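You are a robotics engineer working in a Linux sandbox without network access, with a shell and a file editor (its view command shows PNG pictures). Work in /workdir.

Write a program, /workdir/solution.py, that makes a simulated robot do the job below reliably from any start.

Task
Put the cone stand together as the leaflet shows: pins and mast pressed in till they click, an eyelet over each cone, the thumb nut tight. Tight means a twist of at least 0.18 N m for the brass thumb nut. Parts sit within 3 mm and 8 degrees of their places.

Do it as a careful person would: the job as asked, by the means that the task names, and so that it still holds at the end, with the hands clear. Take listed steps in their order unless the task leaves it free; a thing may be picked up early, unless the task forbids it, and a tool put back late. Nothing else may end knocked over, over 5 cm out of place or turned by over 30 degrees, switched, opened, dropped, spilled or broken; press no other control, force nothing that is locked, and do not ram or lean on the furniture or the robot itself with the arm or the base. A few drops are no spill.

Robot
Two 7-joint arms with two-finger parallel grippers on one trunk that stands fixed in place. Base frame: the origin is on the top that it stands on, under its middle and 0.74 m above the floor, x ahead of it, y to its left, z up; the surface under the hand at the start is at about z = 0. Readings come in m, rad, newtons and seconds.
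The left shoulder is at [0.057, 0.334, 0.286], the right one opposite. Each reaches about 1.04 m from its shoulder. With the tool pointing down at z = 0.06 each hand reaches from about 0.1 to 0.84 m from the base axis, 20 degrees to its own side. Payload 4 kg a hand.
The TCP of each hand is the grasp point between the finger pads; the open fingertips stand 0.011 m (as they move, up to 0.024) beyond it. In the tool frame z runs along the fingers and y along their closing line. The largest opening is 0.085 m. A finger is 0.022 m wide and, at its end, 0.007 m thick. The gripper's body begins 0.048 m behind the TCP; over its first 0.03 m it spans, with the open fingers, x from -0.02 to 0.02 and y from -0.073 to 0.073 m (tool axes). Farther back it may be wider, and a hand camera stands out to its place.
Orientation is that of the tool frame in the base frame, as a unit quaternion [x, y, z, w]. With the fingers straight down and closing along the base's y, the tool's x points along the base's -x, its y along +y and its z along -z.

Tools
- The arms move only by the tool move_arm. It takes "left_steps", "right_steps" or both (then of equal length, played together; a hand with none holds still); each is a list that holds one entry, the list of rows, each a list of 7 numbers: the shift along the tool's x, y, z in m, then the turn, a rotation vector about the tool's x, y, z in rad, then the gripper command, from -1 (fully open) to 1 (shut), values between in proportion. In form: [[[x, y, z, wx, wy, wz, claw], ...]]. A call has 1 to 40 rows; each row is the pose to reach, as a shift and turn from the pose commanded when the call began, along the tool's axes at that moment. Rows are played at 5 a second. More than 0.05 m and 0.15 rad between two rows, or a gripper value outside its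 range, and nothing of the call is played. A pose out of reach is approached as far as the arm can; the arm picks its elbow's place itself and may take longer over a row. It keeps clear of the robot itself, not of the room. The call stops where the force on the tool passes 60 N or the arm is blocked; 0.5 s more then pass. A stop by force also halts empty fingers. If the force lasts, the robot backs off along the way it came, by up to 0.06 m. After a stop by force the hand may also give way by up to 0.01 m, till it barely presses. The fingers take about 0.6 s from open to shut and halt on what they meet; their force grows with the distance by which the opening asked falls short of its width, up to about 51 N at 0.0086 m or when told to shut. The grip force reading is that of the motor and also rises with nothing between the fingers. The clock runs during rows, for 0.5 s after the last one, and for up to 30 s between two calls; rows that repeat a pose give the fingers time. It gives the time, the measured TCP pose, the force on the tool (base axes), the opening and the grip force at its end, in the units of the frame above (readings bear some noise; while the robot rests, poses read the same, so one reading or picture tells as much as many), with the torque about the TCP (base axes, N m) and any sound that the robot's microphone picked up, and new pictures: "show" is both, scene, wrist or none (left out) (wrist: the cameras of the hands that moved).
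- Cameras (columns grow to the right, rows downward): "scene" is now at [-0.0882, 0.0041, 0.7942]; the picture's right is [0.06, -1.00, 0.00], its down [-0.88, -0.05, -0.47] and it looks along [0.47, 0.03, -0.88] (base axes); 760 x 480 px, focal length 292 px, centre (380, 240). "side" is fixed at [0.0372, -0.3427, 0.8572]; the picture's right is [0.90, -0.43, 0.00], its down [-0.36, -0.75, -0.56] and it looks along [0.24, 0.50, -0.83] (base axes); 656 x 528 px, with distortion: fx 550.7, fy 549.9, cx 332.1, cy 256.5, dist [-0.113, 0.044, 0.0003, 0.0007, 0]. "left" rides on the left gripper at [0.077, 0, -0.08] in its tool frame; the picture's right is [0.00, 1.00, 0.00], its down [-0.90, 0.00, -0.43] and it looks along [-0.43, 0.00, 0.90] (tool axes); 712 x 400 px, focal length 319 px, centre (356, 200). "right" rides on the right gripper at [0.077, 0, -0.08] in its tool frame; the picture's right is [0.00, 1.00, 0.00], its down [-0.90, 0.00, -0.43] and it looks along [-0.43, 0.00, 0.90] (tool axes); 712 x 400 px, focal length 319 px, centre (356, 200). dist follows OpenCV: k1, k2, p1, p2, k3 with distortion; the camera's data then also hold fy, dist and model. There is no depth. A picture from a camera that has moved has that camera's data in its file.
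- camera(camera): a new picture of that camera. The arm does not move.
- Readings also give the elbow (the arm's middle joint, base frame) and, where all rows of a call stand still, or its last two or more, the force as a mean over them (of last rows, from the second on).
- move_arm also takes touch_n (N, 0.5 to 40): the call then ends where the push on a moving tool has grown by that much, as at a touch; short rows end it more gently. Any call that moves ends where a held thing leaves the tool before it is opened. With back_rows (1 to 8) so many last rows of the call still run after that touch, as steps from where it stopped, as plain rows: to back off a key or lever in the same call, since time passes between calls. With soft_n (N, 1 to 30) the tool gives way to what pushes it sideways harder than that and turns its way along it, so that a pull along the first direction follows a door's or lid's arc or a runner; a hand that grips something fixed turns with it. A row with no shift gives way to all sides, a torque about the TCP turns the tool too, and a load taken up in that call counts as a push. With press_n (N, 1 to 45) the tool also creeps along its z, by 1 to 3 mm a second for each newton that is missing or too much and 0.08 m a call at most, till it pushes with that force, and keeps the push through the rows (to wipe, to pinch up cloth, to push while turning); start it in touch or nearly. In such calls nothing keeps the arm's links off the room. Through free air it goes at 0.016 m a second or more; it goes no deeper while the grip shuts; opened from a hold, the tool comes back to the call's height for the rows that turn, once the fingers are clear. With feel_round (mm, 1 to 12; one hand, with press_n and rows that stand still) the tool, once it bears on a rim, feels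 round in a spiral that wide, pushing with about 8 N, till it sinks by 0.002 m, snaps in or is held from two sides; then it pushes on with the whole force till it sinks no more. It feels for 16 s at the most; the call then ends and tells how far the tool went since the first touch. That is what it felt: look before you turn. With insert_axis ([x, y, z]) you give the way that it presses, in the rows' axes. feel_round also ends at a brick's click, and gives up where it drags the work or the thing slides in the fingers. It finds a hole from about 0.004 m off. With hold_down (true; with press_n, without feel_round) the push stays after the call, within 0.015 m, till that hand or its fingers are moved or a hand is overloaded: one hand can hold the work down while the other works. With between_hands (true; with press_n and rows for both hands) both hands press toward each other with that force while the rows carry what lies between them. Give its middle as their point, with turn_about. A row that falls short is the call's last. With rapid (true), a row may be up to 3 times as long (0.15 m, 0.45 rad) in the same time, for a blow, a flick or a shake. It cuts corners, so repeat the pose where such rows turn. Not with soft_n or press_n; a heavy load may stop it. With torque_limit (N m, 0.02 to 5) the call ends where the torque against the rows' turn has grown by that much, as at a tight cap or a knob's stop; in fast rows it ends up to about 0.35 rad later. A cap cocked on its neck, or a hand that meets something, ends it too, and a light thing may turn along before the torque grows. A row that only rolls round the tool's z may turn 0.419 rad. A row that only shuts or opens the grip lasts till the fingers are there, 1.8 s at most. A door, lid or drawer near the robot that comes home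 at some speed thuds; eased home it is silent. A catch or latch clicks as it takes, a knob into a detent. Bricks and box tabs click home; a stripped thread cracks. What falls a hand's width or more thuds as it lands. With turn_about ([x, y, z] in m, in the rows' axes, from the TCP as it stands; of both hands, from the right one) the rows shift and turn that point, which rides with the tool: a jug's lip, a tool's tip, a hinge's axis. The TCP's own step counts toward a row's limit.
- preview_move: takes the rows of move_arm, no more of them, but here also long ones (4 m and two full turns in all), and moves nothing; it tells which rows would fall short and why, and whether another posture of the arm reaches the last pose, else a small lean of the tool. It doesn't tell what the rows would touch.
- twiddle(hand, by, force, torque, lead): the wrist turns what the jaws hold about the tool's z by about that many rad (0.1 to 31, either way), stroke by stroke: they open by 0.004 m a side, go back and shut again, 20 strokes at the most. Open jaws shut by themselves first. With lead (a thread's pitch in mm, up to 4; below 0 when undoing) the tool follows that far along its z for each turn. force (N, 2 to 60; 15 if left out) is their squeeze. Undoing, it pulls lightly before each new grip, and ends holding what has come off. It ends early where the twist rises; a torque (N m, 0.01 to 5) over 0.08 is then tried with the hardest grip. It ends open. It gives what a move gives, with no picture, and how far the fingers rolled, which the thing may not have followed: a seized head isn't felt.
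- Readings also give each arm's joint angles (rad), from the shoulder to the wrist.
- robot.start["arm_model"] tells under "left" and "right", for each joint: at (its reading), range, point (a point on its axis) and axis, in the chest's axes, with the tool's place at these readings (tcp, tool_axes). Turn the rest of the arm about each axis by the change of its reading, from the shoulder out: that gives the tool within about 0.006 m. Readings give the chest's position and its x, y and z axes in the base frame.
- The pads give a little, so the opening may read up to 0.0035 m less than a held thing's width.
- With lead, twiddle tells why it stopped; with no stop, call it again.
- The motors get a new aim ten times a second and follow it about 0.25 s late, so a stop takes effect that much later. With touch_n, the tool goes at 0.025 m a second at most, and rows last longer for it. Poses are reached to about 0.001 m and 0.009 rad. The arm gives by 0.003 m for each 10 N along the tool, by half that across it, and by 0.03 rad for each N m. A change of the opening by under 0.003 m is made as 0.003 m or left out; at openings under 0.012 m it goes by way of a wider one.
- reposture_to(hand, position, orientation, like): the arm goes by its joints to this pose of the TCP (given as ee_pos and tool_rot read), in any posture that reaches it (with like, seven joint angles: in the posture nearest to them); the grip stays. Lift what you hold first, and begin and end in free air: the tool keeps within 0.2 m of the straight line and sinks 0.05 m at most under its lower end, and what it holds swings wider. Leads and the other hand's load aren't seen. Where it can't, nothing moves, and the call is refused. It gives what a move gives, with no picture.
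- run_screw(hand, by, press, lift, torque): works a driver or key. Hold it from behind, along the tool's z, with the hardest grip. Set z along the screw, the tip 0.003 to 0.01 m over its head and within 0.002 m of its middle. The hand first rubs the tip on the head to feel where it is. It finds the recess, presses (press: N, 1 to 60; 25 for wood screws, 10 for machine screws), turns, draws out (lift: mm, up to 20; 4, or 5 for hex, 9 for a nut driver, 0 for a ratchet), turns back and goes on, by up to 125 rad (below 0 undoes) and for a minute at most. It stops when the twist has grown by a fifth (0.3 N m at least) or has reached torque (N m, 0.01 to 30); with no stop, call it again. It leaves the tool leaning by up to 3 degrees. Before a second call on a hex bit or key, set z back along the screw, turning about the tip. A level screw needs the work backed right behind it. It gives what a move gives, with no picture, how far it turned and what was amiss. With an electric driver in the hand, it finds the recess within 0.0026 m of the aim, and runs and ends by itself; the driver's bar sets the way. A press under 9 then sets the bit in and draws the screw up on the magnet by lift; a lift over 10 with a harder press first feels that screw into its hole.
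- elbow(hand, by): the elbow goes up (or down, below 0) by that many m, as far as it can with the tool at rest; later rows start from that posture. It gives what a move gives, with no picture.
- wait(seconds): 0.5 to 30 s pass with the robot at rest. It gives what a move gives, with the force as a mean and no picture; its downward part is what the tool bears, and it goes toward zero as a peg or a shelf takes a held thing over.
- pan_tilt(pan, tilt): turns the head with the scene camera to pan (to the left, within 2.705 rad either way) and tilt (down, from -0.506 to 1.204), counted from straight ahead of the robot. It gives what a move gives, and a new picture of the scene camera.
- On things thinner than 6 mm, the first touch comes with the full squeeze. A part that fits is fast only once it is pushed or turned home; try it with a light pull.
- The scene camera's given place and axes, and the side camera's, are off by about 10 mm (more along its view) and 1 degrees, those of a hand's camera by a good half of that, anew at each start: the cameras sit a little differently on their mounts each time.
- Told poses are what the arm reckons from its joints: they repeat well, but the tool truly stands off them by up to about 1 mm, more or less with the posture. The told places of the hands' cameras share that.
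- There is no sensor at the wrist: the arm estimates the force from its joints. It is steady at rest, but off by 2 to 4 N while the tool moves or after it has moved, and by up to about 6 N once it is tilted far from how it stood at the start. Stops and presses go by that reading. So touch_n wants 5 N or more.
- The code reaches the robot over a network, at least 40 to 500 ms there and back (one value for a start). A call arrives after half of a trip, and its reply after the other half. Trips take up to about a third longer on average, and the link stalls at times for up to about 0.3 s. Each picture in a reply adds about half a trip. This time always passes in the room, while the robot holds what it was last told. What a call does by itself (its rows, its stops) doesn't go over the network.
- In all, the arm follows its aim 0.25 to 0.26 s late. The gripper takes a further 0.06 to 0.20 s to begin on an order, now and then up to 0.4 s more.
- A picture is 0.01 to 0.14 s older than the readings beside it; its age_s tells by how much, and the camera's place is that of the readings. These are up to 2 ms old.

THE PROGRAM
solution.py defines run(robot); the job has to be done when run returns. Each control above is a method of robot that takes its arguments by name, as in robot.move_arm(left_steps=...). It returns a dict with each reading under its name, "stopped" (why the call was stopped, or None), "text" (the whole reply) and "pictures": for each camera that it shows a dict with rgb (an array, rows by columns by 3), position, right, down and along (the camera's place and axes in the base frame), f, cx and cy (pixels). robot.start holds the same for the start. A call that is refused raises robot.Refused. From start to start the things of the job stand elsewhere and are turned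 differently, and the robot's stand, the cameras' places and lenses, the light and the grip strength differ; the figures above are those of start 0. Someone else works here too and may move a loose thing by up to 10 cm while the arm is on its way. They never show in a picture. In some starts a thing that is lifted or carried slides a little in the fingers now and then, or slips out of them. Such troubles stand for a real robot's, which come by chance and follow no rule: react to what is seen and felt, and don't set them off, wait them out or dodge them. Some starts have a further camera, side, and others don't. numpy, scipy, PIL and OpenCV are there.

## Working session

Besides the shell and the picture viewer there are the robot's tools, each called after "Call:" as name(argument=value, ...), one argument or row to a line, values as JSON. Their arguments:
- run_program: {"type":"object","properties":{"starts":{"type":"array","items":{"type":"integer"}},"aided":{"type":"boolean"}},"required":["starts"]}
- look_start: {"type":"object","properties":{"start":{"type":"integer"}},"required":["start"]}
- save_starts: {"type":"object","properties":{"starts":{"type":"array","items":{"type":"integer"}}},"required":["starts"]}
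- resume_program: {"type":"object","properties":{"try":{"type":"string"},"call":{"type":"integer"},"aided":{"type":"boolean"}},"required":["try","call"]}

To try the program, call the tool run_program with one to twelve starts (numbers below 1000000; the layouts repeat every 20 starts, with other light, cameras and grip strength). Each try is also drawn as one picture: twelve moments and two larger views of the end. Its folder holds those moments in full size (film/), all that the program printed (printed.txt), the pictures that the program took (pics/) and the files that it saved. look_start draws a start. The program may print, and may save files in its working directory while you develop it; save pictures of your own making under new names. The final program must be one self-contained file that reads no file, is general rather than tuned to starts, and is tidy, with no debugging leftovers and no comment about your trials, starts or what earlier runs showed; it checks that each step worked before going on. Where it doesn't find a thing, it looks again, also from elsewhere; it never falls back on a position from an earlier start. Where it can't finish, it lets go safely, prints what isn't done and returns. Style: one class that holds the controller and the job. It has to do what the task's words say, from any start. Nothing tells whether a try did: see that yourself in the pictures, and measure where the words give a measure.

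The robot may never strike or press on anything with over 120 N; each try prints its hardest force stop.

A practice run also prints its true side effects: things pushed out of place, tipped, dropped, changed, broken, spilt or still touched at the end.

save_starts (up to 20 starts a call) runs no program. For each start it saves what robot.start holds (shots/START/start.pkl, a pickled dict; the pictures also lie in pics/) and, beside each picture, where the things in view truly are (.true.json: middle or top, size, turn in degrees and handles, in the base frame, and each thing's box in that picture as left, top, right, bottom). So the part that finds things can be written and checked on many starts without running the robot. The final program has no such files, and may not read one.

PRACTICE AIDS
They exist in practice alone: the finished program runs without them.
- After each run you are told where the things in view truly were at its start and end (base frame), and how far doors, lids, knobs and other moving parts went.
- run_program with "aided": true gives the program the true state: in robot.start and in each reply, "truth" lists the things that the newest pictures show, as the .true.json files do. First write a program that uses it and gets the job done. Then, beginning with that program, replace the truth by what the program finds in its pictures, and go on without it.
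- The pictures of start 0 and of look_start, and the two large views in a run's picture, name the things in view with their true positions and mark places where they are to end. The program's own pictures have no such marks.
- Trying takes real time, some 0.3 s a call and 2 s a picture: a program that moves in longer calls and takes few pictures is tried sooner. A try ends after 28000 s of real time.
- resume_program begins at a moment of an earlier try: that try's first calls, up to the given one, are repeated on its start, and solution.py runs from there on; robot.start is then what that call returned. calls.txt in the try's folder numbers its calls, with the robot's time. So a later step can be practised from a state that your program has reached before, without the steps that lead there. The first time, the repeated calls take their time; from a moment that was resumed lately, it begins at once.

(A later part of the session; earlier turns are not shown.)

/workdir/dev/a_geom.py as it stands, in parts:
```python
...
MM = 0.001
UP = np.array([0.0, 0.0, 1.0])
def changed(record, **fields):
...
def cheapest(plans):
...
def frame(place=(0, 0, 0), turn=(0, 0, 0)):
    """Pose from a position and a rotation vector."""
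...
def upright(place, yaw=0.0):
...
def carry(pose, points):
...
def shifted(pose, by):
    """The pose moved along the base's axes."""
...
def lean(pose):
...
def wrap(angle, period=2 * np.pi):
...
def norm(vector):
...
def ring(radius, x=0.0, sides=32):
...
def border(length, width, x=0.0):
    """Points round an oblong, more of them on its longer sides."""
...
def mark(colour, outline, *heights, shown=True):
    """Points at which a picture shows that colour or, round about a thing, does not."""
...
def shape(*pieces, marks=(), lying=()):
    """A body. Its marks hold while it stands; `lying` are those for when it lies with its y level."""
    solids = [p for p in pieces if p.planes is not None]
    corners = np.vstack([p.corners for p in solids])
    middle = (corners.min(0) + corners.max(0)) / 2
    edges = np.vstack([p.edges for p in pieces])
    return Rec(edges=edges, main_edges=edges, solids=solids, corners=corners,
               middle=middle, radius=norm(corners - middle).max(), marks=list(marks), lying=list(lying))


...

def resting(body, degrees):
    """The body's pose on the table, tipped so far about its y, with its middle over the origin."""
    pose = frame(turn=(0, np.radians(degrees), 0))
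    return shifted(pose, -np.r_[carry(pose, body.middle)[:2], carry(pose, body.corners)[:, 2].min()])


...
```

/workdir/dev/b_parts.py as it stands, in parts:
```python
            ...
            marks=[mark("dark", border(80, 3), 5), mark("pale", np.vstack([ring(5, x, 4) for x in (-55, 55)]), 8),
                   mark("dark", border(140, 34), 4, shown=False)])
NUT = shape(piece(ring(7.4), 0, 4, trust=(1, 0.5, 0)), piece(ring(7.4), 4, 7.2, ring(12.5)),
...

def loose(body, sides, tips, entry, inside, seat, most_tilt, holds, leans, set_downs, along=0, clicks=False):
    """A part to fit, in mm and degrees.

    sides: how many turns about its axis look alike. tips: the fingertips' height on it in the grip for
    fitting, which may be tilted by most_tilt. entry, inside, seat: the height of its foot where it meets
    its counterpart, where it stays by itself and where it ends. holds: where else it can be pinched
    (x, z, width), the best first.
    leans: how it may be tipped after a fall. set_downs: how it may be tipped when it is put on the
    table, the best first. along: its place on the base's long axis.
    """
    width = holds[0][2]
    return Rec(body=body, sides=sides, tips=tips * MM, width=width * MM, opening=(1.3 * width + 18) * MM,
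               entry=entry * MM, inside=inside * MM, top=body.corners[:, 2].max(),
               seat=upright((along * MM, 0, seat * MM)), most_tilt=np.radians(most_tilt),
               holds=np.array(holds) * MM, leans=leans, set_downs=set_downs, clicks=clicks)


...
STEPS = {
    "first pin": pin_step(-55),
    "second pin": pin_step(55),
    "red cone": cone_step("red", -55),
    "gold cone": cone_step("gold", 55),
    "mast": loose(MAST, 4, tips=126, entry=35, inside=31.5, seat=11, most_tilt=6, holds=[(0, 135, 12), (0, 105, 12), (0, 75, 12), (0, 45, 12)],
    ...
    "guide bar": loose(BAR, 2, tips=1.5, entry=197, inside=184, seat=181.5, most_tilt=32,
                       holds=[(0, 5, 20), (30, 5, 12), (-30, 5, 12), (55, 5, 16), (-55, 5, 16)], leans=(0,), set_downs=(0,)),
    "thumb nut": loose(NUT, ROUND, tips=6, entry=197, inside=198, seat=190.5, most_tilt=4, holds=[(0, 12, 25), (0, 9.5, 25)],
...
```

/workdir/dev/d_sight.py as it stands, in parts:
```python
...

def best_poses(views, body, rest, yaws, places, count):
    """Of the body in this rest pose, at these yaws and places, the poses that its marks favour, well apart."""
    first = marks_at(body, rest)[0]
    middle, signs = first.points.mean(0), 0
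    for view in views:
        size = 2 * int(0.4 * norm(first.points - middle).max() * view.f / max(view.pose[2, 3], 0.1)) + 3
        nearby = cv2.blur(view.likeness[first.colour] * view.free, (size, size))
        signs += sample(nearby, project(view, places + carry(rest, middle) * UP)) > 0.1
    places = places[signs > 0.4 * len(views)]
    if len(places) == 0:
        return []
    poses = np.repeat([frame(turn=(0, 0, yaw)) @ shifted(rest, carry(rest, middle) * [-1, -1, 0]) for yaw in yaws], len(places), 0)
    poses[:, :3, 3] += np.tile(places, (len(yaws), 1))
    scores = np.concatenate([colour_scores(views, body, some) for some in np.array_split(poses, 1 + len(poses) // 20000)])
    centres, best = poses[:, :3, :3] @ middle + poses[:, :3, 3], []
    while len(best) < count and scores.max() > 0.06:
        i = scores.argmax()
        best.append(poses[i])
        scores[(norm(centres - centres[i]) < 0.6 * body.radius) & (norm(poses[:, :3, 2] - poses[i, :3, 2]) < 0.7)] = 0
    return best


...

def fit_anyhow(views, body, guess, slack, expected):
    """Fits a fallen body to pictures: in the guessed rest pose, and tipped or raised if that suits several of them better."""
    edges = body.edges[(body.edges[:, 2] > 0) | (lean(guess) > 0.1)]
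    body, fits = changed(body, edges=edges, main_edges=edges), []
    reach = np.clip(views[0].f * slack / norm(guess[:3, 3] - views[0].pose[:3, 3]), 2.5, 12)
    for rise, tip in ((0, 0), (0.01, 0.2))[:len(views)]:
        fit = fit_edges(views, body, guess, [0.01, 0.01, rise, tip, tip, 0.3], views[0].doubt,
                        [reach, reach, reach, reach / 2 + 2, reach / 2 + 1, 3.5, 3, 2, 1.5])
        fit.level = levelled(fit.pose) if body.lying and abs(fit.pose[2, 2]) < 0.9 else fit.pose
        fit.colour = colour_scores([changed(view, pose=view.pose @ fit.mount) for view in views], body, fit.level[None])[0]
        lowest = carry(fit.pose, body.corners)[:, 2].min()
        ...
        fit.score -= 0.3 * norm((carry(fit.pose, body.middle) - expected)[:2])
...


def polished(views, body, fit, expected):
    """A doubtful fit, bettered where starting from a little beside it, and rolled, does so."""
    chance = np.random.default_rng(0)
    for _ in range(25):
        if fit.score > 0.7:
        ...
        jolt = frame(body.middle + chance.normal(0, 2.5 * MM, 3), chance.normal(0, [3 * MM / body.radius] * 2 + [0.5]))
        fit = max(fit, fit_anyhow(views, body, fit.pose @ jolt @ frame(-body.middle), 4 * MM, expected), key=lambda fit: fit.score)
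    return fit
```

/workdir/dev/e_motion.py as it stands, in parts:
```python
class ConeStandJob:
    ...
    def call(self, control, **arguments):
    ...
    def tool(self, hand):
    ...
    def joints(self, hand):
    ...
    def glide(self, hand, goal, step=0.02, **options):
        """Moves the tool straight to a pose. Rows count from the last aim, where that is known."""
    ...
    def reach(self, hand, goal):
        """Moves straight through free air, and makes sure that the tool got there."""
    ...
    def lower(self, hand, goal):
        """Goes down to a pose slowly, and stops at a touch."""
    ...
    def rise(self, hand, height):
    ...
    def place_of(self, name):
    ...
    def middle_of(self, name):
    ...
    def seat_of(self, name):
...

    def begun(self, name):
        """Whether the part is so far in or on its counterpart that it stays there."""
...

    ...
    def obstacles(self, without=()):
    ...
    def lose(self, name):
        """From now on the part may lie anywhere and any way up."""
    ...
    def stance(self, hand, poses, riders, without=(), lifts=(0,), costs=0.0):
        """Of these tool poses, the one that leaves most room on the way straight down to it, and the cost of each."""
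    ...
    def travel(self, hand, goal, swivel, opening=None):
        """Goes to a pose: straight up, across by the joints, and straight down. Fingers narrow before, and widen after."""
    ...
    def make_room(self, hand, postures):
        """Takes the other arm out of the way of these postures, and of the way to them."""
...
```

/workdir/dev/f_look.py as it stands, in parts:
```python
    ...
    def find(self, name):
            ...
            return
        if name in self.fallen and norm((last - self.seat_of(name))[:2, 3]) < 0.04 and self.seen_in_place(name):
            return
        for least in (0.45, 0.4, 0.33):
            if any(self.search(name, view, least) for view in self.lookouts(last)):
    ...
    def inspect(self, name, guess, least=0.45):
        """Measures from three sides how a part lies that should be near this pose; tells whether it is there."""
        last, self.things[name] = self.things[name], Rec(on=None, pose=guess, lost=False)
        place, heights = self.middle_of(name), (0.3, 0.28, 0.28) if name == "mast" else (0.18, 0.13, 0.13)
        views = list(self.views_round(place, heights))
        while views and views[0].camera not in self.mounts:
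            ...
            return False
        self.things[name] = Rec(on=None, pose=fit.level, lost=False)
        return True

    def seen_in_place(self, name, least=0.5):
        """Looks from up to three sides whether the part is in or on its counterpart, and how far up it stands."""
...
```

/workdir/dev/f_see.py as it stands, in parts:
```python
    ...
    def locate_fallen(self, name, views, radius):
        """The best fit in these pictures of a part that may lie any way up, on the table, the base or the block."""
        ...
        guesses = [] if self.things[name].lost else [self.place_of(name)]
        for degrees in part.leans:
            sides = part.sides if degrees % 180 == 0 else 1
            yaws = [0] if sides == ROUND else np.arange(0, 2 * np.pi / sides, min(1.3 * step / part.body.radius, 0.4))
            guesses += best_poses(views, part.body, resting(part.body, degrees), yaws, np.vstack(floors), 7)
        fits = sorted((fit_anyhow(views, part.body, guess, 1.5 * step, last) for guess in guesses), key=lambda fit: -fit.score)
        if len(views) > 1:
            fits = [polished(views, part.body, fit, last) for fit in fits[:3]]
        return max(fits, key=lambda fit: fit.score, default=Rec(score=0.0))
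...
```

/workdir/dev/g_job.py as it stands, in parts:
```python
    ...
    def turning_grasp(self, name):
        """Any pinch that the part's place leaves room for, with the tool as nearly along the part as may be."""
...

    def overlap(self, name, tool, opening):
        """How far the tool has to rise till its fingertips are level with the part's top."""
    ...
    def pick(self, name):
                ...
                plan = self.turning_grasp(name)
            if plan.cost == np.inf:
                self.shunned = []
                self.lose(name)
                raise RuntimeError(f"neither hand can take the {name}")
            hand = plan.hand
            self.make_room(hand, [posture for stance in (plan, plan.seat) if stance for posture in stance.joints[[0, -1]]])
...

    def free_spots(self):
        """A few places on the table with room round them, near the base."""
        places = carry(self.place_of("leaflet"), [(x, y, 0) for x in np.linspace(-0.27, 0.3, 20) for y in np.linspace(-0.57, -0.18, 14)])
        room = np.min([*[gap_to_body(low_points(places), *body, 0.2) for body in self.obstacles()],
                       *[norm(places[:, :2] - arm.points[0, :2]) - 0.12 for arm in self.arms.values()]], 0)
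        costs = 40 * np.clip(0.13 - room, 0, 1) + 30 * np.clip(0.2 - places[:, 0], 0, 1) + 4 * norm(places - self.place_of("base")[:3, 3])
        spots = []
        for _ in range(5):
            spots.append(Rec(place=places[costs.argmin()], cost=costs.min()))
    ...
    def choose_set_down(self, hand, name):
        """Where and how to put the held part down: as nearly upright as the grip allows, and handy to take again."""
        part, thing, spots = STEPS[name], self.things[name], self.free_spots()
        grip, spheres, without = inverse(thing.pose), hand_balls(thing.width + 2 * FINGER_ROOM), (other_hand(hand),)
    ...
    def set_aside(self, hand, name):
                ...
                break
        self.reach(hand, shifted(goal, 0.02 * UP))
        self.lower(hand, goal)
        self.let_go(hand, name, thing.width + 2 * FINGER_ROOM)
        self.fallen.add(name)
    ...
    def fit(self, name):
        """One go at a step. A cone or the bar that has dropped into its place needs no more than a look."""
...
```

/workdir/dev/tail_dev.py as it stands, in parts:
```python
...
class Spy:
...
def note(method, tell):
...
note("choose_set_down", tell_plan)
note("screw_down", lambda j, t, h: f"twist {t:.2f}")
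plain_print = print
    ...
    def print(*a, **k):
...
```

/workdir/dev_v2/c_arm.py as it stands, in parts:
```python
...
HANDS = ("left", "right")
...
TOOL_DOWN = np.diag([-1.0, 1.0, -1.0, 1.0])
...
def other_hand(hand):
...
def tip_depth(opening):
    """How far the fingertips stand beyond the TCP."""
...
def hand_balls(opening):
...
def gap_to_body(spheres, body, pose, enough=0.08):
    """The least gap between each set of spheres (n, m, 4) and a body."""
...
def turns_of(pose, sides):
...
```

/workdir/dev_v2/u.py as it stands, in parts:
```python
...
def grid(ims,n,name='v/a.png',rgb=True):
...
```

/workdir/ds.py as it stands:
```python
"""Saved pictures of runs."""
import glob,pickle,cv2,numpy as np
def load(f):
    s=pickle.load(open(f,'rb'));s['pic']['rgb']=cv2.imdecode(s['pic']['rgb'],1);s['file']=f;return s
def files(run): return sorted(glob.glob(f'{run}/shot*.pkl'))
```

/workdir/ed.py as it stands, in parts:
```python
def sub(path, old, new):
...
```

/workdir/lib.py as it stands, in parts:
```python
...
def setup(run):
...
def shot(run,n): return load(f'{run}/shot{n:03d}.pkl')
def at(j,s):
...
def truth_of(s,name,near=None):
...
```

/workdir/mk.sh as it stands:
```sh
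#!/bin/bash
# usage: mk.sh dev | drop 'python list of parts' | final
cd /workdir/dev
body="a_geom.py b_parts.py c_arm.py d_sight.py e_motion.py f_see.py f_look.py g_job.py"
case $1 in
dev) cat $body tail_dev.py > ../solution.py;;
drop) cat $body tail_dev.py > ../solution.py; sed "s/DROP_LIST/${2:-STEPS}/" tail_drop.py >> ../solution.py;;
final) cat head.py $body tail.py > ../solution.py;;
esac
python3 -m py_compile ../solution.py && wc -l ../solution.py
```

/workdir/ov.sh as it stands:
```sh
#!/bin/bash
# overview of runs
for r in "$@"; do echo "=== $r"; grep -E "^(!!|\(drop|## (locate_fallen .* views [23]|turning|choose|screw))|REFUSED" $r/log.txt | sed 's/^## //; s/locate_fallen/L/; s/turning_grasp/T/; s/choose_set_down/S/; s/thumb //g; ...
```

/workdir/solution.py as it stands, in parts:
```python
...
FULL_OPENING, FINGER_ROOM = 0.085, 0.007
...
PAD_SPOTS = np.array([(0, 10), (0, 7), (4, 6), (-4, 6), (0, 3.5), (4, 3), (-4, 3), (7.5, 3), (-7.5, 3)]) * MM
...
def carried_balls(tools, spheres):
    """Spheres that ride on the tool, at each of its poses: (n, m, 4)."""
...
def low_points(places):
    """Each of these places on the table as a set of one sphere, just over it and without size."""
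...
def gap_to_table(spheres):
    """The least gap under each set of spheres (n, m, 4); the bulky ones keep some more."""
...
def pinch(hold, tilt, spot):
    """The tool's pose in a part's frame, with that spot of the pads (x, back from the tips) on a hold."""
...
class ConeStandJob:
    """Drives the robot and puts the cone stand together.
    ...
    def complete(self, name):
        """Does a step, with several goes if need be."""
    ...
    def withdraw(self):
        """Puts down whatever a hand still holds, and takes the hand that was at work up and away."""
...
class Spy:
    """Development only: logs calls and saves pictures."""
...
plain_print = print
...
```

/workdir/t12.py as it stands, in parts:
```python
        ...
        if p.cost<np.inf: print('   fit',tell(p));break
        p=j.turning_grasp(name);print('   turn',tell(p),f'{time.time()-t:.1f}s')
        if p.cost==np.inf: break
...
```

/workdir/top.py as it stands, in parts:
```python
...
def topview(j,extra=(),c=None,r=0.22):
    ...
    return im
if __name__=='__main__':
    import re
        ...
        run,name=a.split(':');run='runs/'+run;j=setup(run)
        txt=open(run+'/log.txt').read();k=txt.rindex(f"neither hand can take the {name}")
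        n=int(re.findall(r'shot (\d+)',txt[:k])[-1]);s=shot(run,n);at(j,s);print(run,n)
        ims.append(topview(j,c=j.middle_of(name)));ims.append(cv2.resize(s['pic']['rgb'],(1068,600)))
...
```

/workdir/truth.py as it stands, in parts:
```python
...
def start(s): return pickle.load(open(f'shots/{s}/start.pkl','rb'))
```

View /workdir/v/a.png

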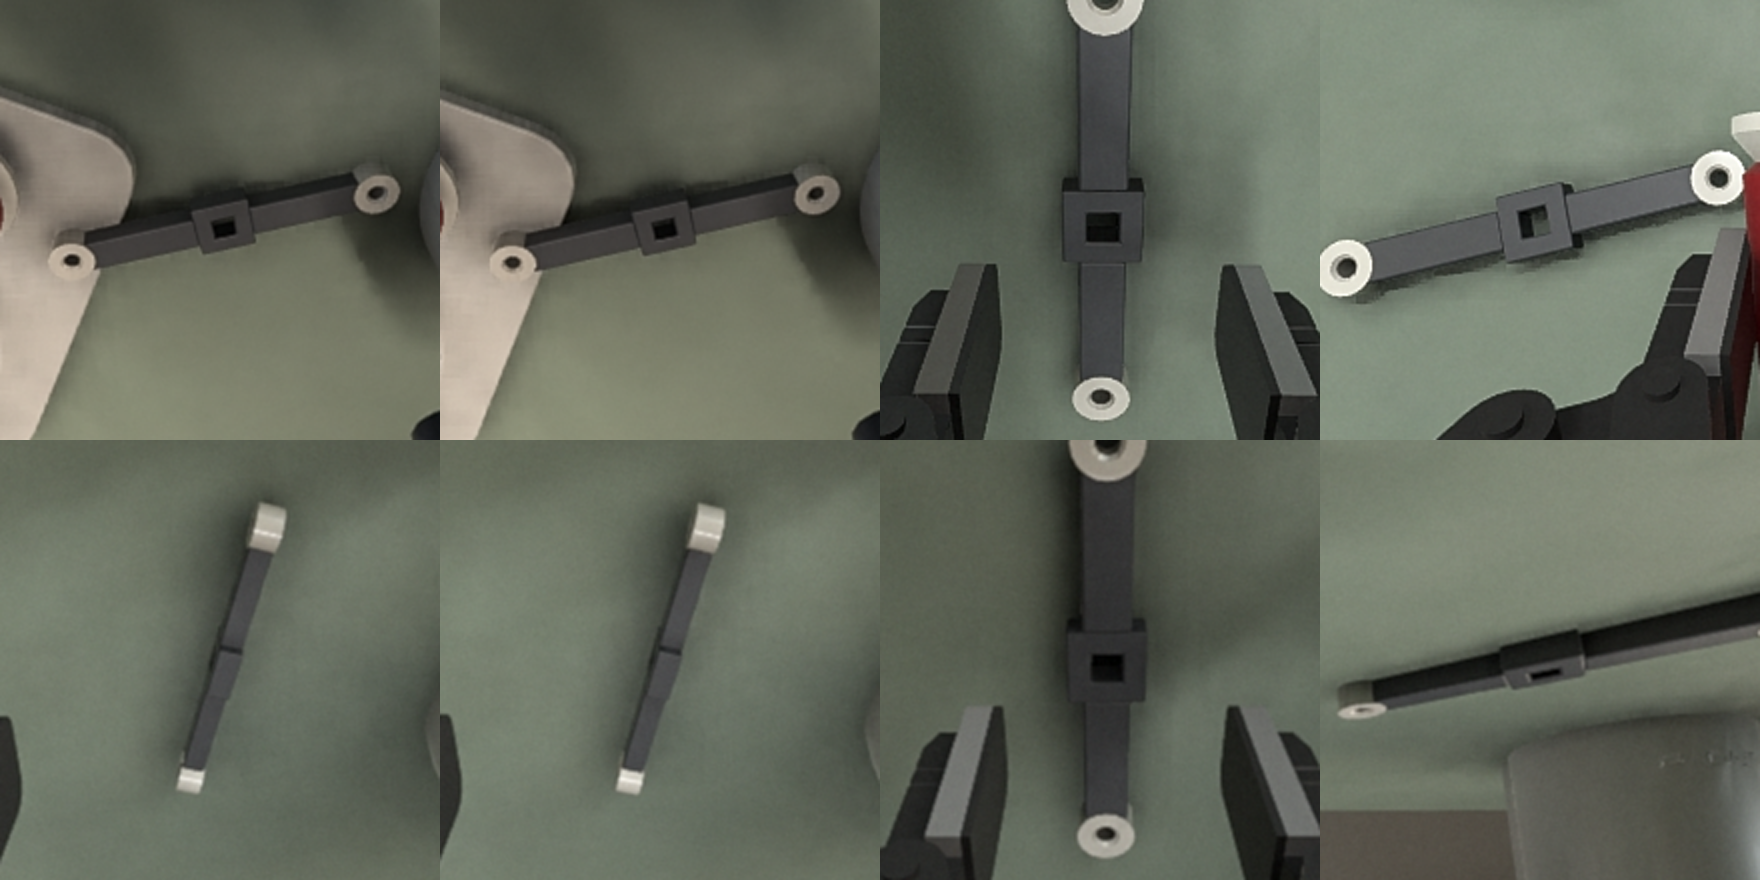

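```bash
cd /workdir && cp -r dev dev_v3 && cat > /tmp/e1.py <<'EOF'
import sys; sys.path.insert(0,'/workdir')
from ed import sub
sub('a_geom.py','''    """A body. Its marks hold while it stands; `lying` are those for when it lies with its y level."""''',
'''    """A body. Its marks hold while it stands; `lying` are those for when it lies on its side."""''')
sub('a_geom.py','''def resting(body, degrees):
    """The body's pose on the table, tipped so far about its y, with its middle over the origin."""
    pose = frame(turn=(0, np.radians(degrees), 0))
''','''def resting(body, degrees, axis=(0, 1, 0)):
    """The body's pose on the table, tipped so far about an axis, with its middle over the origin."""
    pose = frame(turn=np.radians(degrees) * np.array(axis))
''')
sub('b_parts.py','''                   mark("dark", border(140, 34), 4, shown=False)])''','''                   mark("dark", border(140, 34), 4, shown=False)],
            lying=[mark("dark", border(80, 3), 4.5), mark("pale", np.vstack([ring(3, x, 4) for x in (-57, 57)]), 4.5),
                   mark("dark", border(150, 1), -12, 21, shown=False)])''')
sub('b_parts.py','''leans, set_downs, along=0, clicks=False):''','''leans, set_downs, rolls=(), along=0, clicks=False):''')
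sub('b_parts.py','''    leans: how it may be tipped after a fall. set_downs: how it may be tipped when it is put on the
    table, the best first. along: its place on the base's long axis.
''','''    leans, rolls: how it may be tipped about its y or its x after a fall. set_downs: how it may be tipped
    when it is put on the table, the best first. along: its place on the base's long axis.
''')
sub('b_parts.py','''               holds=np.array(holds) * MM, leans=leans, set_downs=set_downs, clicks=clicks)''',
'''               rests=[resting(body, degrees) for degrees in leans] + [resting(body, degrees, (1, 0, 0)) for degrees in rolls],
               holds=np.array(holds) * MM, set_downs=set_downs, clicks=clicks)''')
sub('b_parts.py','''(-55, 5, 16)], leans=(0,), set_downs=(0,)),''','''(-55, 5, 16)], leans=(0,), rolls=(90,), set_downs=(0,)),''')
sub('d_sight.py','''def fit_anyhow(views, body, guess, slack, expected):
    """Fits a fallen body to pictures: in the guessed rest pose, and tipped or raised if that suits several of them better."""
    edges = body.edges[(body.edges[:, 2] > 0) | (lean(guess) > 0.1)]
    body, fits = changed(body, edges=edges, main_edges=edges), []
''','''def fit_anyhow(views, part, guess, slack, expected):
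    """Fits a fallen part to pictures: in the guessed rest pose, and tipped or raised if that suits several of them better."""
    edges = part.body.edges[(part.body.edges[:, 2] > 0) | (lean(guess) > 0.1)]
    body, fits = changed(part.body, edges=edges, main_edges=edges), []
''')
sub('d_sight.py','''if body.lying and abs(fit.pose[2, 2]) < 0.9 else''','''if part.sides > 2 and abs(fit.pose[2, 2]) < 0.9 else''')
sub('d_sight.py','''def polished(views, body, fit, expected):
    """A doubtful fit, bettered where starting from a little beside it, and rolled, does so."""
    chance = np.random.default_rng(0)
''','''def polished(views, part, fit, expected):
    """A doubtful fit, bettered where starting from a little beside it, and rolled, does so."""
    body, chance = part.body, np.random.default_rng(0)
''')
sub('d_sight.py','fit_anyhow(views, body, fit.pose @ jolt','fit_anyhow(views, part, fit.pose @ jolt')
sub('f_see.py','''        for degrees in part.leans:
            sides = part.sides if degrees % 180 == 0 else 1
''','''        if len(views) > 1 and norm((last - self.seat_of(name)[:3, 3])[:2]) < 0.04:
            guesses += [self.perch_of(name) @ frame(turn=tip) for tip in [0 * UP, *np.c_[ring(0.4, sides=10), np.zeros(10)]]]
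        for rest in part.rests:
            sides = part.sides if abs(rest[2, 2]) > 0.999 else min(part.sides, 2) if on_edge(rest) else 1
''')
sub('f_see.py','''resting(part.body, degrees), yaws''','''rest, yaws''')
sub('f_see.py','''fit_anyhow(views, part.body, guess''','''fit_anyhow(views, part, guess''')
sub('f_see.py','''polished(views, part.body, fit''','''polished(views, part, fit''')
sub('f_see.py','''            sides = part.sides if abs(rest[2, 2]) > 0.999 else min(part.sides, 2) if on_edge(rest) else 1
''','''            sides = part.sides if abs(rest[2, 2]) > 0.999 else 1
''')
sub('e_motion.py','''    def begun(self, name):''','''    def perch_of(self, name):
        """Where the part stands if it has caught on its counterpart without going in."""
        return shifted(self.seat_of(name), (STEPS[name].entry - STEPS[name].seat[2, 3] - 2 * MM) * UP)

    def begun(self, name):''')
sub('f_look.py','''        if name in self.fallen and norm((last - self.seat_of(name))[:2, 3]) < 0.04 and self.seen_in_place(name):
            return
''','''        near_seat = name in self.fallen and norm((last - self.seat_of(name))[:2, 3]) < 0.04
        if near_seat and (self.seen_in_place(name) or self.inspect(name, self.perch_of(name))):
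            return
''')
sub('f_look.py','''        place, heights = self.middle_of(name), (0.3, 0.28, 0.28) if name == "mast" else (0.18, 0.13, 0.13)
''','''        place, top = self.middle_of(name), max(STEPS[name].top, carry(guess, STEPS[name].body.corners)[:, 2].max())
        heights = max(top + 0.06, 0.13) + np.array([0.05, 0, 0]) + 0.02 * (name == "mast")
''')
sub('f_look.py','''        self.things[name] = Rec(on=None, pose=fit.level, lost=False)
''','''        sunk = -carry(fit.level, STEPS[name].body.corners)[:, 2].min(initial=0)
        self.things[name] = Rec(on=None, pose=shifted(fit.level, sunk * UP), lost=False)
''')
sub('g_job.py','''        self.reach(hand, shifted(goal, 0.02 * UP))
        self.lower(hand, goal)
''','''        self.lower(hand, shifted(goal, 0.02 * UP))
        self.lower(hand, goal)
''')
sub('g_job.py','''    def free_spots(self):
        """A few places on the table with room round them, near the base."""
        places = carry(self.place_of("leaflet"), [(x, y, 0) for x in np.linspace(-0.27, 0.3, 20) for y in np.linspace(-0.57, -0.18, 14)])
        room = np.min([*[gap_to_body(low_points(places), *body, 0.2) for body in self.obstacles()],
                       *[norm(places[:, :2] - arm.points[0, :2]) - 0.12 for arm in self.arms.values()]], 0)
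        costs = 40 * np.clip(0.13 - room, 0, 1) + 30 * np.clip(0.2 - places[:, 0], 0, 1) + 4 * norm(places - self.place_of("base")[:3, 3])
        spots = []
''','''    def awkwardness(self, name, places):
        """How badly each of these places on the table suits the part: it wants room round it, near the base."""
        room = np.min([*[gap_to_body(low_points(places), *body, 0.2) for body in self.obstacles((name,))],
                       *[norm(places[:, :2] - arm.points[0, :2]) - 0.12 for arm in self.arms.values()]], 0)
        return 40 * np.clip(0.13 - room, 0, 1) + 30 * np.clip(0.2 - places[:, 0], 0, 1) + 4 * norm(places - self.place_of("base")[:3, 3])

    def free_spots(self, name):
        """A few good places for the part, well apart."""
        places = carry(self.place_of("leaflet"), [(x, y, 0) for x in np.linspace(-0.27, 0.3, 20) for y in np.linspace(-0.57, -0.18, 14)])
        costs, spots = self.awkwardness(name, places), []
''')
sub('g_job.py','self.free_spots()','self.free_spots(name)')
sub('g_job.py','''            if plan.cost == np.inf:
                self.shunned = []
                self.lose(name)
                raise RuntimeError(f"neither hand can take the {name}")
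''','''            if plan.cost == np.inf and name in self.fallen and not self.begun(name) and self.nudge(name):
                continue
            if plan.cost == np.inf:
                self.shunned = []
                self.lose(name)
                raise RuntimeError(f"neither hand can take the {name}")
''')
sub('g_job.py','''    def overlap(self, name, tool, opening):''','''    def strokes(self, name):
        """Level strokes that push the part to where it has more room, or topple it if it stands on edge; the best first."""
        part, place, strokes = STEPS[name], self.place_of(name), []
        points, on_edge = carry(place, part.body.edges[:, :3]), abs(place[2, 1]) > 0.7
        for yaw, length in product(np.arange(16) * np.pi / 8, (0.015, 0.03) if on_edge else (0.03, 0.06)):
            ahead, aside = upright((0, 0, 0), yaw)[:3, :2].T
            swept = np.pad(points + np.linspace(0, length, 5)[:, None, None] * ahead, ((0, 0), (0, 0), (0, 1)))
            jam = -min(gap_to_body(swept, *body).min() for body in self.obstacles((name,)))
            cost = (self.awkwardness(name, self.middle_of(name)[None] * [1, 1, 0] + length * ahead)[0]
                    + 400 * max(jam - 2 * MM, 0) + 15 * on_edge * abs(ahead @ place[:3, 0]))
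            for x, z, _ in part.holds if jam < 8 * MM else ():
                spot = carry(place, (x, 0, z))
                back = 0.017 - ((points - spot) @ ahead)[np.abs((points - spot) @ aside) < 0.015].min(initial=0)
                strokes.append(Rec(start=spot - back * ahead + (5 if on_edge else -2) * MM * UP, way=(0.01 + length) * ahead,
                                   cost=cost + 40 * norm(np.array([x, 0, z]) - part.body.middle)))
        return sorted(strokes, key=lambda stroke: stroke.cost)

    def plan_nudge(self, name):
        """The best stroke for which a shut hand has room."""
        spheres, others, plans = hand_balls(0), self.obstacles((name,)), []
        tilts = ((0, 0), (0, 0.45), (0, -0.45), (0, 0.85), (0, -0.85), (0.45, 0), (-0.45, 0))
        tools = np.array([upright((0, 0, 0), yaw) @ frame(turn=(*tilt, 0)) @ TOOL_DOWN @ frame((0, 0, -tip_depth(0)))
                          for yaw in YAWS for tilt in tilts])
        tools[:, 2, 3] += np.abs(tools[:, 2, :2]) @ [11 * MM, 7 * MM]
        for stroke in self.strokes(name):
            if stroke.cost + 4 > cheapest(plans).cost:
                break
            poses = upright(stroke.start) @ tools
            for share in (0, 0.5, 1):
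                placed = carried_balls(upright(share * stroke.way) @ poses, spheres)
                poses = poses[np.min([gap_to_table(placed), *[gap_to_body(placed, *body, 0.01) for body in others]], 0) > 2 * MM]
            for hand in HANDS if len(poses) else ():
                ends = self.stance(hand, upright(stroke.way) @ poses, spheres, (name, other_hand(hand))).each
                plan = self.stance(hand, poses, spheres, (other_hand(hand),), (0, 0.03, 0.07, 0.12), ends / 2 + 6 * (1 + poses[:, 2, 2]))
                plans.append(changed(plan, cost=plan.cost / 2 + stroke.cost, way=stroke.way))
        return cheapest(plans)

    def nudge(self, name):
        """Gently pushes a part that no hand can take, and looks how it lies then; tells whether there was room for that."""
        plan = self.plan_nudge(name)
        if plan.cost == np.inf:
            return False
        hand, expected = plan.hand, shifted(self.place_of(name), plan.way)
        self.make_room(hand, plan.joints[[0, -1]])
        self.travel(hand, shifted(plan.pose, 0.07 * UP), plan.swivel, 0)
        self.lower(hand, plan.pose)
        self.glide(hand, shifted(self.tool(hand), plan.way), 4 * MM, touch_n=10)
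        self.glide(hand, shifted(self.tool(hand), 0.03 * UP - 0.15 * plan.way), 0.01)
        self.rise(hand, 0.07)
        self.call("wait", seconds=3)
        self.shunned = []
        self.inspect(name, expected)
        return True

    def overlap(self, name, tool, opening):''')
sub('tail_dev.py','''note("screw_down"''','''note("plan_nudge", lambda j, p, n: f"{n} none" if p.cost == np.inf else f"{n} {p.hand} cost {p.cost:.1f} tool lean {np.degrees(np.pi - lean(p.pose)):.0f} at {(p.pose[:3, 3] * 1e3).round().tolist()} way {(p.way * 1e3).round().tolist()}")
note("screw_down"''')
EOF
python3 /tmp/e1.py && sed -i 's/turning|choose|screw/turning|choose|screw|plan_nudge/' ov.sh && ./mk.sh dev && cat > t15.py <<'EOF'
exec(open('top.py').read().split("if __name__")[0])
import re
ims=[]
for a in sys.argv[1:]:
    run,name,*n=a.split(':');run='runs/'+run;j=setup(run)
    txt=open(run+'/log.txt').read();k=txt.index(f"neither hand can take the {name}")
    ns=[int(x) for x in re.findall(r'shot (\d+)',txt[:k])[-3:]];vs=[at(j,shot(run,n)) for n in ns];s=shot(run,ns[-1])
    t=time.time();f=j.locate_fallen(name,vs,.1);tr=truth_of(s,name)
    print(run,ns,'score',round(f.score,2),'lean',np.degrees(lean(f.pose)).round(),tr['tilt'],(carry(f.pose,STEPS[name].body.middle)-tr['centre'])*1e3,f'{time.time()-t:.1f}s')
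    j.things[name]=Rec(on=None,pose=f.level,lost=False)
    t=time.time();p=j.plan_nudge(name);print('  cost',p.cost,f'{time.time()-t:.1f}s')
    ex=[]
    if p.cost<np.inf:
        print('  ',p.hand,'tool z',p.pose[:3,2],'way',p.way*1e3,'at',p.pose[:3,3]*1e3)
        ex=[(carried_balls(q[None],hand_balls(0))[0][::2],c) for q,c in ((p.pose,(0,160,0)),(shifted(p.pose,p.way),(255,150,150)))]
    ims.append(topview(j,ex,c=j.middle_of(name)))
grid(ims,3)
EOF
python3 t15.py "016_start28:red cone" "016_start34:guide bar" "016_start35:gold cone" "016_start30:guide bar" "016_start32:guide bar"
```

```text
1864 ../solution.py
runs/016_start28 [33, 34, 35] score 0.73 lean 97.0 97 [0.13 0.17 0.46] 2.0s
  cost 7.990806693688663 0.5s
   right tool z [ 0.  0. -1.] way [70.  0.  0.] at [190.6  271.36  39.92]
runs/016_start34 [117, 118, 119] score 0.84 lean 6.0 173 [-0.6  -0.32  0.69] 2.9s
  cost 9.501875681986997 0.6s
   left tool z [ 0.22  0.38 -0.9 ] way [49.5 49.5  0. ] at [ 80.83 -87.73  35.36]
runs/016_start35 [68, 69, 70] score 0.67 lean 97.0 97 [ 0.17 -0.86  0.46] 6.1s
  cost 15.05255194083821 1.1s
   right tool z [ 0.65  0.38 -0.66] way [ 49.5 -49.5   0. ] at [-43.77 306.46  39.83]
runs/016_start30 [115, 116, 117] score 0.73 lean 90.0 90 [-0.35 -1.71 -0.1 ] 2.5s
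  cost 7.868280289238202 1.1s
   right tool z [-0.22 -0.38 -0.9 ] way [28.28 28.28  0.  ] at [ 142.69 -242.76   40.08]
runs/016_start32 [120, 121, 122] score 0.73 lean 90.0 90 [-0.77 -0.83 -0.1 ] 4.0s
  cost 5.069124585377763 1.2s
   right tool z [ 0.   -0.43 -0.9 ] way [ -0. -40.   0.] at [ 353.23 -225.61   40.08]
```

View /workdir/v/a.png

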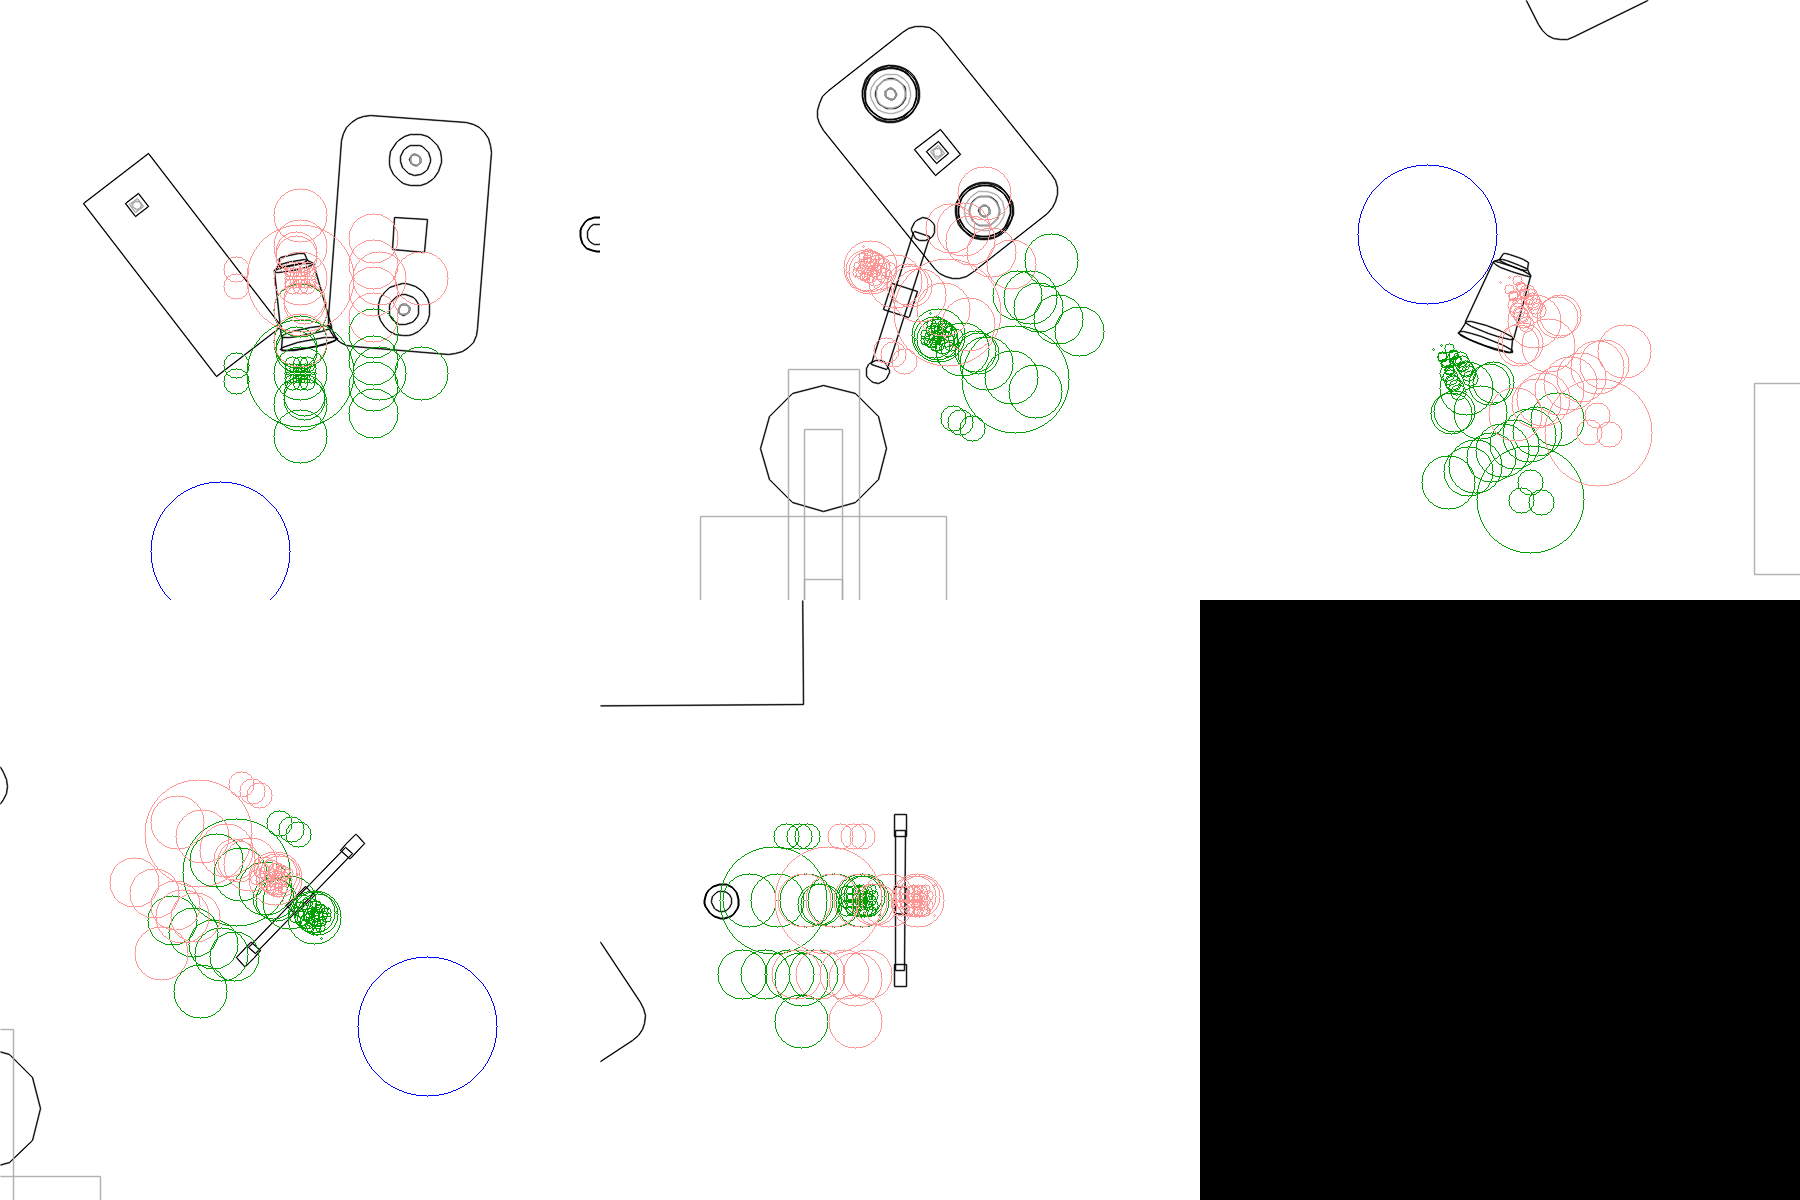

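```bash
cd /workdir && cat > mkres.py <<'EOF'
"""dev build that goes on from a shot of an earlier try.  usage: mkres.py 016_start28 SHOT name[,name] [lose]"""
import sys,pickle,base64,subprocess,re
run,n,names=sys.argv[1],int(sys.argv[2]),sys.argv[3].split(',')
subprocess.run(['./mk.sh','dev'],stdout=subprocess.DEVNULL)
s=pickle.load(open(f'runs/{run}/shot{n:03d}.pkl','rb'));st=pickle.load(open(f'runs/{run}/start.pkl','rb'))
keep=dict(start={k:v for k,v in st.items() if k not in('pictures','truth')},**{k:s[k] for k in('state','things','mounts','extra','camera')})
calls=[l.split() for l in open(f'runs/{run}/calls.txt')]
call=[int(c[0]) for c in calls if c[3] in('camera','pan_tilt')][n-1]
open('solution.py','a').write(f'''

def run(robot):
    global print
    import base64
    s = pickle.loads(base64.b64decode({base64.b64encode(pickle.dumps(keep))!r}))
    spy = Spy(robot)
    spy.start = s["start"]

    def print(*a, **k):
        if "file" not in k:
            plain_print("!!", *a, file=spy.log)
        plain_print(*a, **k)
    pickle.dump(s["start"], open("start.pkl", "wb"))
    j = spy.job = ConeStandJob(spy)
    j.state.update(s["state"]); j.things = {{k: Rec(**v) for k, v in s["things"].items()}}; j.mounts = s["mounts"]
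    j.head_error, j.table_end, j.fallen = s["extra"]["head_error"], s["extra"]["table_end"], set(s["extra"]["fallen"])
    j.busy = s["camera"] if s["camera"] in HANDS else "left"
    j.claw = {{h: -1.0 if j.state[h + "_width"] > 0.08 else 1.0 for h in HANDS}}
    if {len(sys.argv)>4}:
        j.lose({names[0]!r})
    try:
        for name in {names!r}:
            j.complete(name)
    finally:
        j.withdraw()
''')
print('resume',run,'call',call,s['call'])
EOF
python3 mkres.py 016_start30 117 "guide bar,thumb nut" lose
```

```text
resume 016_start30 call 514 515
```

Call:
resume_program(
  try="016_start30",
  call=514,
  aided=true,
)

```text
start 30: the program ran to its end; ended at 1924 s after 185 calls; force stops 0; side effects: none; picture: runs/017_start30/film.png
truly, at the start (base frame, m): cone stand base middle [0.236, 0.072, 0.018], turned 119.0 degrees; red thread cone middle [0.222, -0.095, 0.033], turned 141.0 degrees; gold thread cone middle [0.335, -0.24, 0.033], turned -132.0 degrees; thread guide bar middle [0.165, -0.223, 0.005], turned -51.0 degrees; spool pin middle [0.296, 0.235, 0.057], turned 96.0 degrees; spool pin middle [0.35, 0.241, 0.057], turned 96.0 degrees; square mast middle [0.405, 0.247, 0.101], turned -84.0 degrees; brass thumb nut middle [0.384, 0.16, 0.009], turned 83.0 degrees; cone stand leaflet middle [0.569, 0.028, 0.133], turned -89.0 degrees; parts block middle [0.35, 0.241, 0.016], turned 6.0 degrees; blue large triangle patch middle [0.426, 0.52, 0.01], turned -88.0 degrees; red small triangle patch middle [0.26, 0.497, 0.01], turned -90.0 degrees
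truly, at the end (base frame, m): cone stand base middle [0.236, 0.072, 0.018], turned 119.0 degrees; red thread cone middle [0.209, 0.12, 0.059], turned 30.0 degrees; gold thread cone middle [0.262, 0.024, 0.059], turned 78.0 degrees; thread guide bar middle [0.236, 0.072, 0.186], turned -61.0 degrees; spool pin middle [0.209, 0.12, 0.048], turned -54.0 degrees; spool pin middle [0.263, 0.024, 0.048], turned 81.0 degrees; square mast middle [0.236, 0.072, 0.104], turned 119.0 degrees; brass thumb nut middle [0.236, 0.072, 0.199], turned -177.0 degrees; blue large triangle patch middle [0.426, 0.52, 0.01], turned -88.0 degrees; yellow large triangle patch middle [0.341, 0.55, 0.01], turned -93.0 degrees; red small triangle patch middle [0.26, 0.497, 0.01], turned -90.0 degrees; blue large triangle patch middle [0.506, 0.54, 0.01], turned -88.0 degrees; red small triangle patch middle [0.26, 0.582, 0.01], turned -90.0 degrees; parts block middle [0.349, 0.24, 0.016], turned 7.0 degrees; yellow large triangle patch middle [0.425, 0.65, 0.01], turned -93.0 degrees; red small triangle patch middle [0.345, 0.667, 0.01], turned -90.0 degrees
Thumb nut: the thumb nut slipped out of the fingers.
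```

```bash
cd /workdir && ./ov.sh runs/017_start30; grep -E "nudge" runs/017_start30/log.txt | cut -c1-200 | head -20; python3 mkres.py 016_start28 35 "red cone"
```

```text
=== runs/017_start30
L guide bar score 0.72 at [170, -226, 10] lean 90/90 err [-1.2, -1.0, -0.1]
T ('guide bar',) none
plan_nudge guide bar left cost 7.4 tl 26 at [163.0, -236.0, 40.0] way [28.0, 28.0, 0.0]
L guide bar score 0.73 at [192, -202, 10] lean 90/90 err [-0.0, -1.5, -0.1]
T ('guide bar',) none
plan_nudge guide bar left cost 5.2 tl 0 at [177.0, -218.0, 39.0] way [18.0, 18.0, 0.0]
L guide bar score 0.86 at [200, -194, 5] lean 0/0 err [-0.7, -1.1, -0.5]
!! Thumb nut: the nut slipped out of the fingers.
L nut score 0.84 at [367, 156, 12] lean 90/90 err [0.7, -0.8, -0.5]
T ('nut',) none
plan_nudge nut right cost 5.4 tl 26 at [392.0, 167.0, 37.0] way [-28.0, -28.0, 0.0]
L nut score 0.90 at [345, 144, 12] lean 90/90 err [-0.1, -0.5, -0.5]
T ('nut',) none
plan_nudge nut left cost 6.1 tl 26 at [322.0, 164.0, 37.0] way [37.0, -15.0, 0.0]
L nut score 0.80 at [360, 126, 12] lean 90/90 err [0.1, -0.5, -0.5]
T ('nut',) none
plan_nudge nut left cost 5.5 tl 26 at [341.0, 146.0, 36.0] way [37.0, -15.0, 0.0]
L nut score 0.80 at [393, 115, 11] lean 54/52 err [0.8, -1.1, 0.1]
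screw_down twist 0.33
## plan_nudge guide bar left cost 7.4 tool lean 26 at [163.0, -236.0, 40.0] way [28.0, 28.0, 0.0]
14 t 1302 cpu 3.8 take/pick/nudge/travel/set_fingers move_arm l  [0.1699, -0.2054, 0.13] w 0.0 F [1.4, -1.6, 0.7]  
15 t 1305 cpu 0.2 take/pick/nudge/travel/reach move_arm l  [0.1699, -0.2046, 0.2697] w 0.0 F [1.7, -0.6, -0.2]  
16 t 1307 cpu 0.0 take/pick/nudge/travel/take_posture reposture_to l  [0.1637, -0.2363, 0.1705] w 0.0 F [0.4, 0.4, 0.5] dq 0.03 q [1.1, 0.7, -0.0, 1.4, -0.5, 1.1, 0.1] 
17 t 1309 cpu 0.0 take/pick/nudge/travel/reach move_arm l  [0.1636, -0.2361, 0.1103] w 0.0 F [-0.9, -1.2, -0.7]  
18 t 1313 cpu 0.0 take/pick/nudge/lower move_arm l {'touch_n': 10} [0.1634, -0.2363, 0.0397] w 0.0 F [0.0, -2.2, 0.1]  
19 t 1316 cpu 0.0 take/pick/nudge move_arm l {'touch_n': 10} [0.1922, -0.2079, 0.0408] w 0.0 F [-2.4, -3.2, 2.5]  
20 t 1318 cpu 0.0 take/pick/nudge move_arm l  [0.1881, -0.2127, 0.0709] w 0.0 F [-1.3, -3.0, -1.4]  
21 t 1320 cpu 0.0 take/pick/nudge/rise move_arm l  [0.1881, -0.2123, 0.1409] w 0.0 F [-0.9, -1.1, -1.4]  
22 t 1324 cpu 0.0 take/pick/nudge wait l  [0.1881, -0.2123, 0.1407] w 0.0 F [-0.9, -1.0, -1.4]  
23 t 1327 cpu 0.5 nudge/inspect/views_round/travel/take_posture reposture_to l  [0.2228, -0.241, 0.1797] w 0.0 F [0.5, 0.5, -0.8] dq 0.01 q [1.3, 0.8, -0.0, 1.1, 0.0, 1.3, -0.2] 
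24 t 1329 cpu 0.0 nudge/inspect/views_round/travel/set_fingers move_arm l  [0.223, -0.241, 0.1797] w 0.085 F [0.3, -0.1, -0.1]  
25 cpu 0.0 shot 5 left pick/nudge/inspect/views_round/look
26 t 1336 cpu 0.5 nudge/inspect/views_round/travel/take_posture reposture_to l  [0.2225, -0.1549, 0.13] w 0.085 F [2.0, -1.2, -0.4] dq 0.04 q [1.3, 0.6, 0.0, 1.5, -0.0, 1.0, -2.3] 
27 cpu 0.0 shot 6 left pick/nudge/inspect/views_round/look
28 t 1350 cpu 1.1 nudge/inspect/views_round/travel/take_posture reposture_to l  [0.1736, -0.1314, 0.299] w 0.085 F [0.7, 0.7, 0.6] dq 0.07 q [1.3, 0.4, -0.0, 1.4, 0.0, 1.4, 1.7] 
29 t 1351 cpu 0.0 nudge/inspect/views_round/travel/take_posture reposture_to l  [0.1476, -0.1977, 0.2694] w 0.085 F [-0.2, 1.4, 0.9] dq 0.04 q [1.4, 0.6, -0.0, 1.2, 0.0, 1.4, 1.7] 
30 t 1354 cpu 0.0 nudge/inspect/views_round/travel/reach move_arm l  [0.1479, -0.1977, 0.1301] w 0.085 F [0.8, -0.1, -1.3]  
31 cpu 0.0 shot 7 left pick/nudge/inspect/views_round/look
## plan_nudge guide bar left cost 5.2 tool lean 0 at [177.0, -218.0, 39.0] way [18.0, 18.0, 0.0]
resume 016_start28 call 163 163
```

```bash
cd /workdir && cat > q2.py <<'EOF'
exec(open('lib.py').read())
import re
run='runs/017_start30';j=setup(run);name='thumb nut'
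txt=open(run+'/log.txt').read();k=txt.index("turning_grasp ('thumb nut',) none")
ns=[int(x) for x in re.findall(r'shot (\d+)',txt[:k])[-3:]];vs=[at(j,shot(run,n)) for n in ns]
f=j.locate_fallen(name,vs,.1);j.things[name]=Rec(on=None,pose=f.level,lost=False);print(f.level*1)
part=STEPS[name];obs=j.obstacles()
turns = [turn for turn in turns_of(j.place_of(name), part.sides) if abs(turn[2, 1]) < 0.27];print(len(turns))
for hold in part.holds:
  sp=hand_balls(hold[2]+2*FINGER_ROOM)
  for leaning in (0,.6,-.6):
    turn=turns[0];tilt = wrap(np.arctan2(turn[2, 0], turn[2, 2]) + leaning)
    grips = np.array([pinch(hold, tilt, spot) for spot in PAD_SPOTS]);placed = carried_balls(turn @ grips, sp)
    g=np.array([gap_to_table(placed), *[gap_to_body(placed, *body, 0.01) for body in obs]]);print(hold,leaning,g.min(0)*1e3,g.argmin(0),len(g))
print(j.turning_grasp(name).cost)
EOF
python3 q2.py
```

```text
[[-0.    0.2  -0.98  0.38]
 [-0.   -0.98 -0.2   0.16]
 [-1.    0.    0.    0.01]
 [ 0.    0.    0.    1.  ]]
6
[0.   0.01 0.03] 0 [-1.7  -1.7  -0.71 -0.2  -1.35  0.04 -0.2   0.3   0.47] [9 9 9 9 9 9 9 9 9] 13
[0.   0.01 0.03] 0.6 [-1.79 -0.34 -0.59 -0.59 -0.13 -0.34 -0.34  0.71 -0.71] [9 9 9 9 9 9 9 0 9] 13
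[0.   0.01 0.03] -0.6 [-18.82 -19.08 -15.24 -23.1  -19.39 -15.5  -23.36 -12.07 -26.79] [2 2 2 2 2 2 2 2 2] 13
[0.   0.01 0.03] 0 [-0.59 -0.12 -0.2  -1.13 -0.01 -0.2  -0.38 -0.8  -0.41] [9 9 9 9 9 9 9 9 9] 13
[0.   0.01 0.03] 0.6 [-1.09 -1.17 -0.03 -0.8  -0.64 -0.36 -0.36 -0.77 -0.57] [9 9 9 9 9 9 9 9 9] 13
[0.   0.01 0.03] -0.6 [-20.97 -21.23 -17.39 -25.25 -21.54 -17.65 -25.51 -14.21 -28.94] [2 2 2 2 2 2 2 2 2] 13
inf
```

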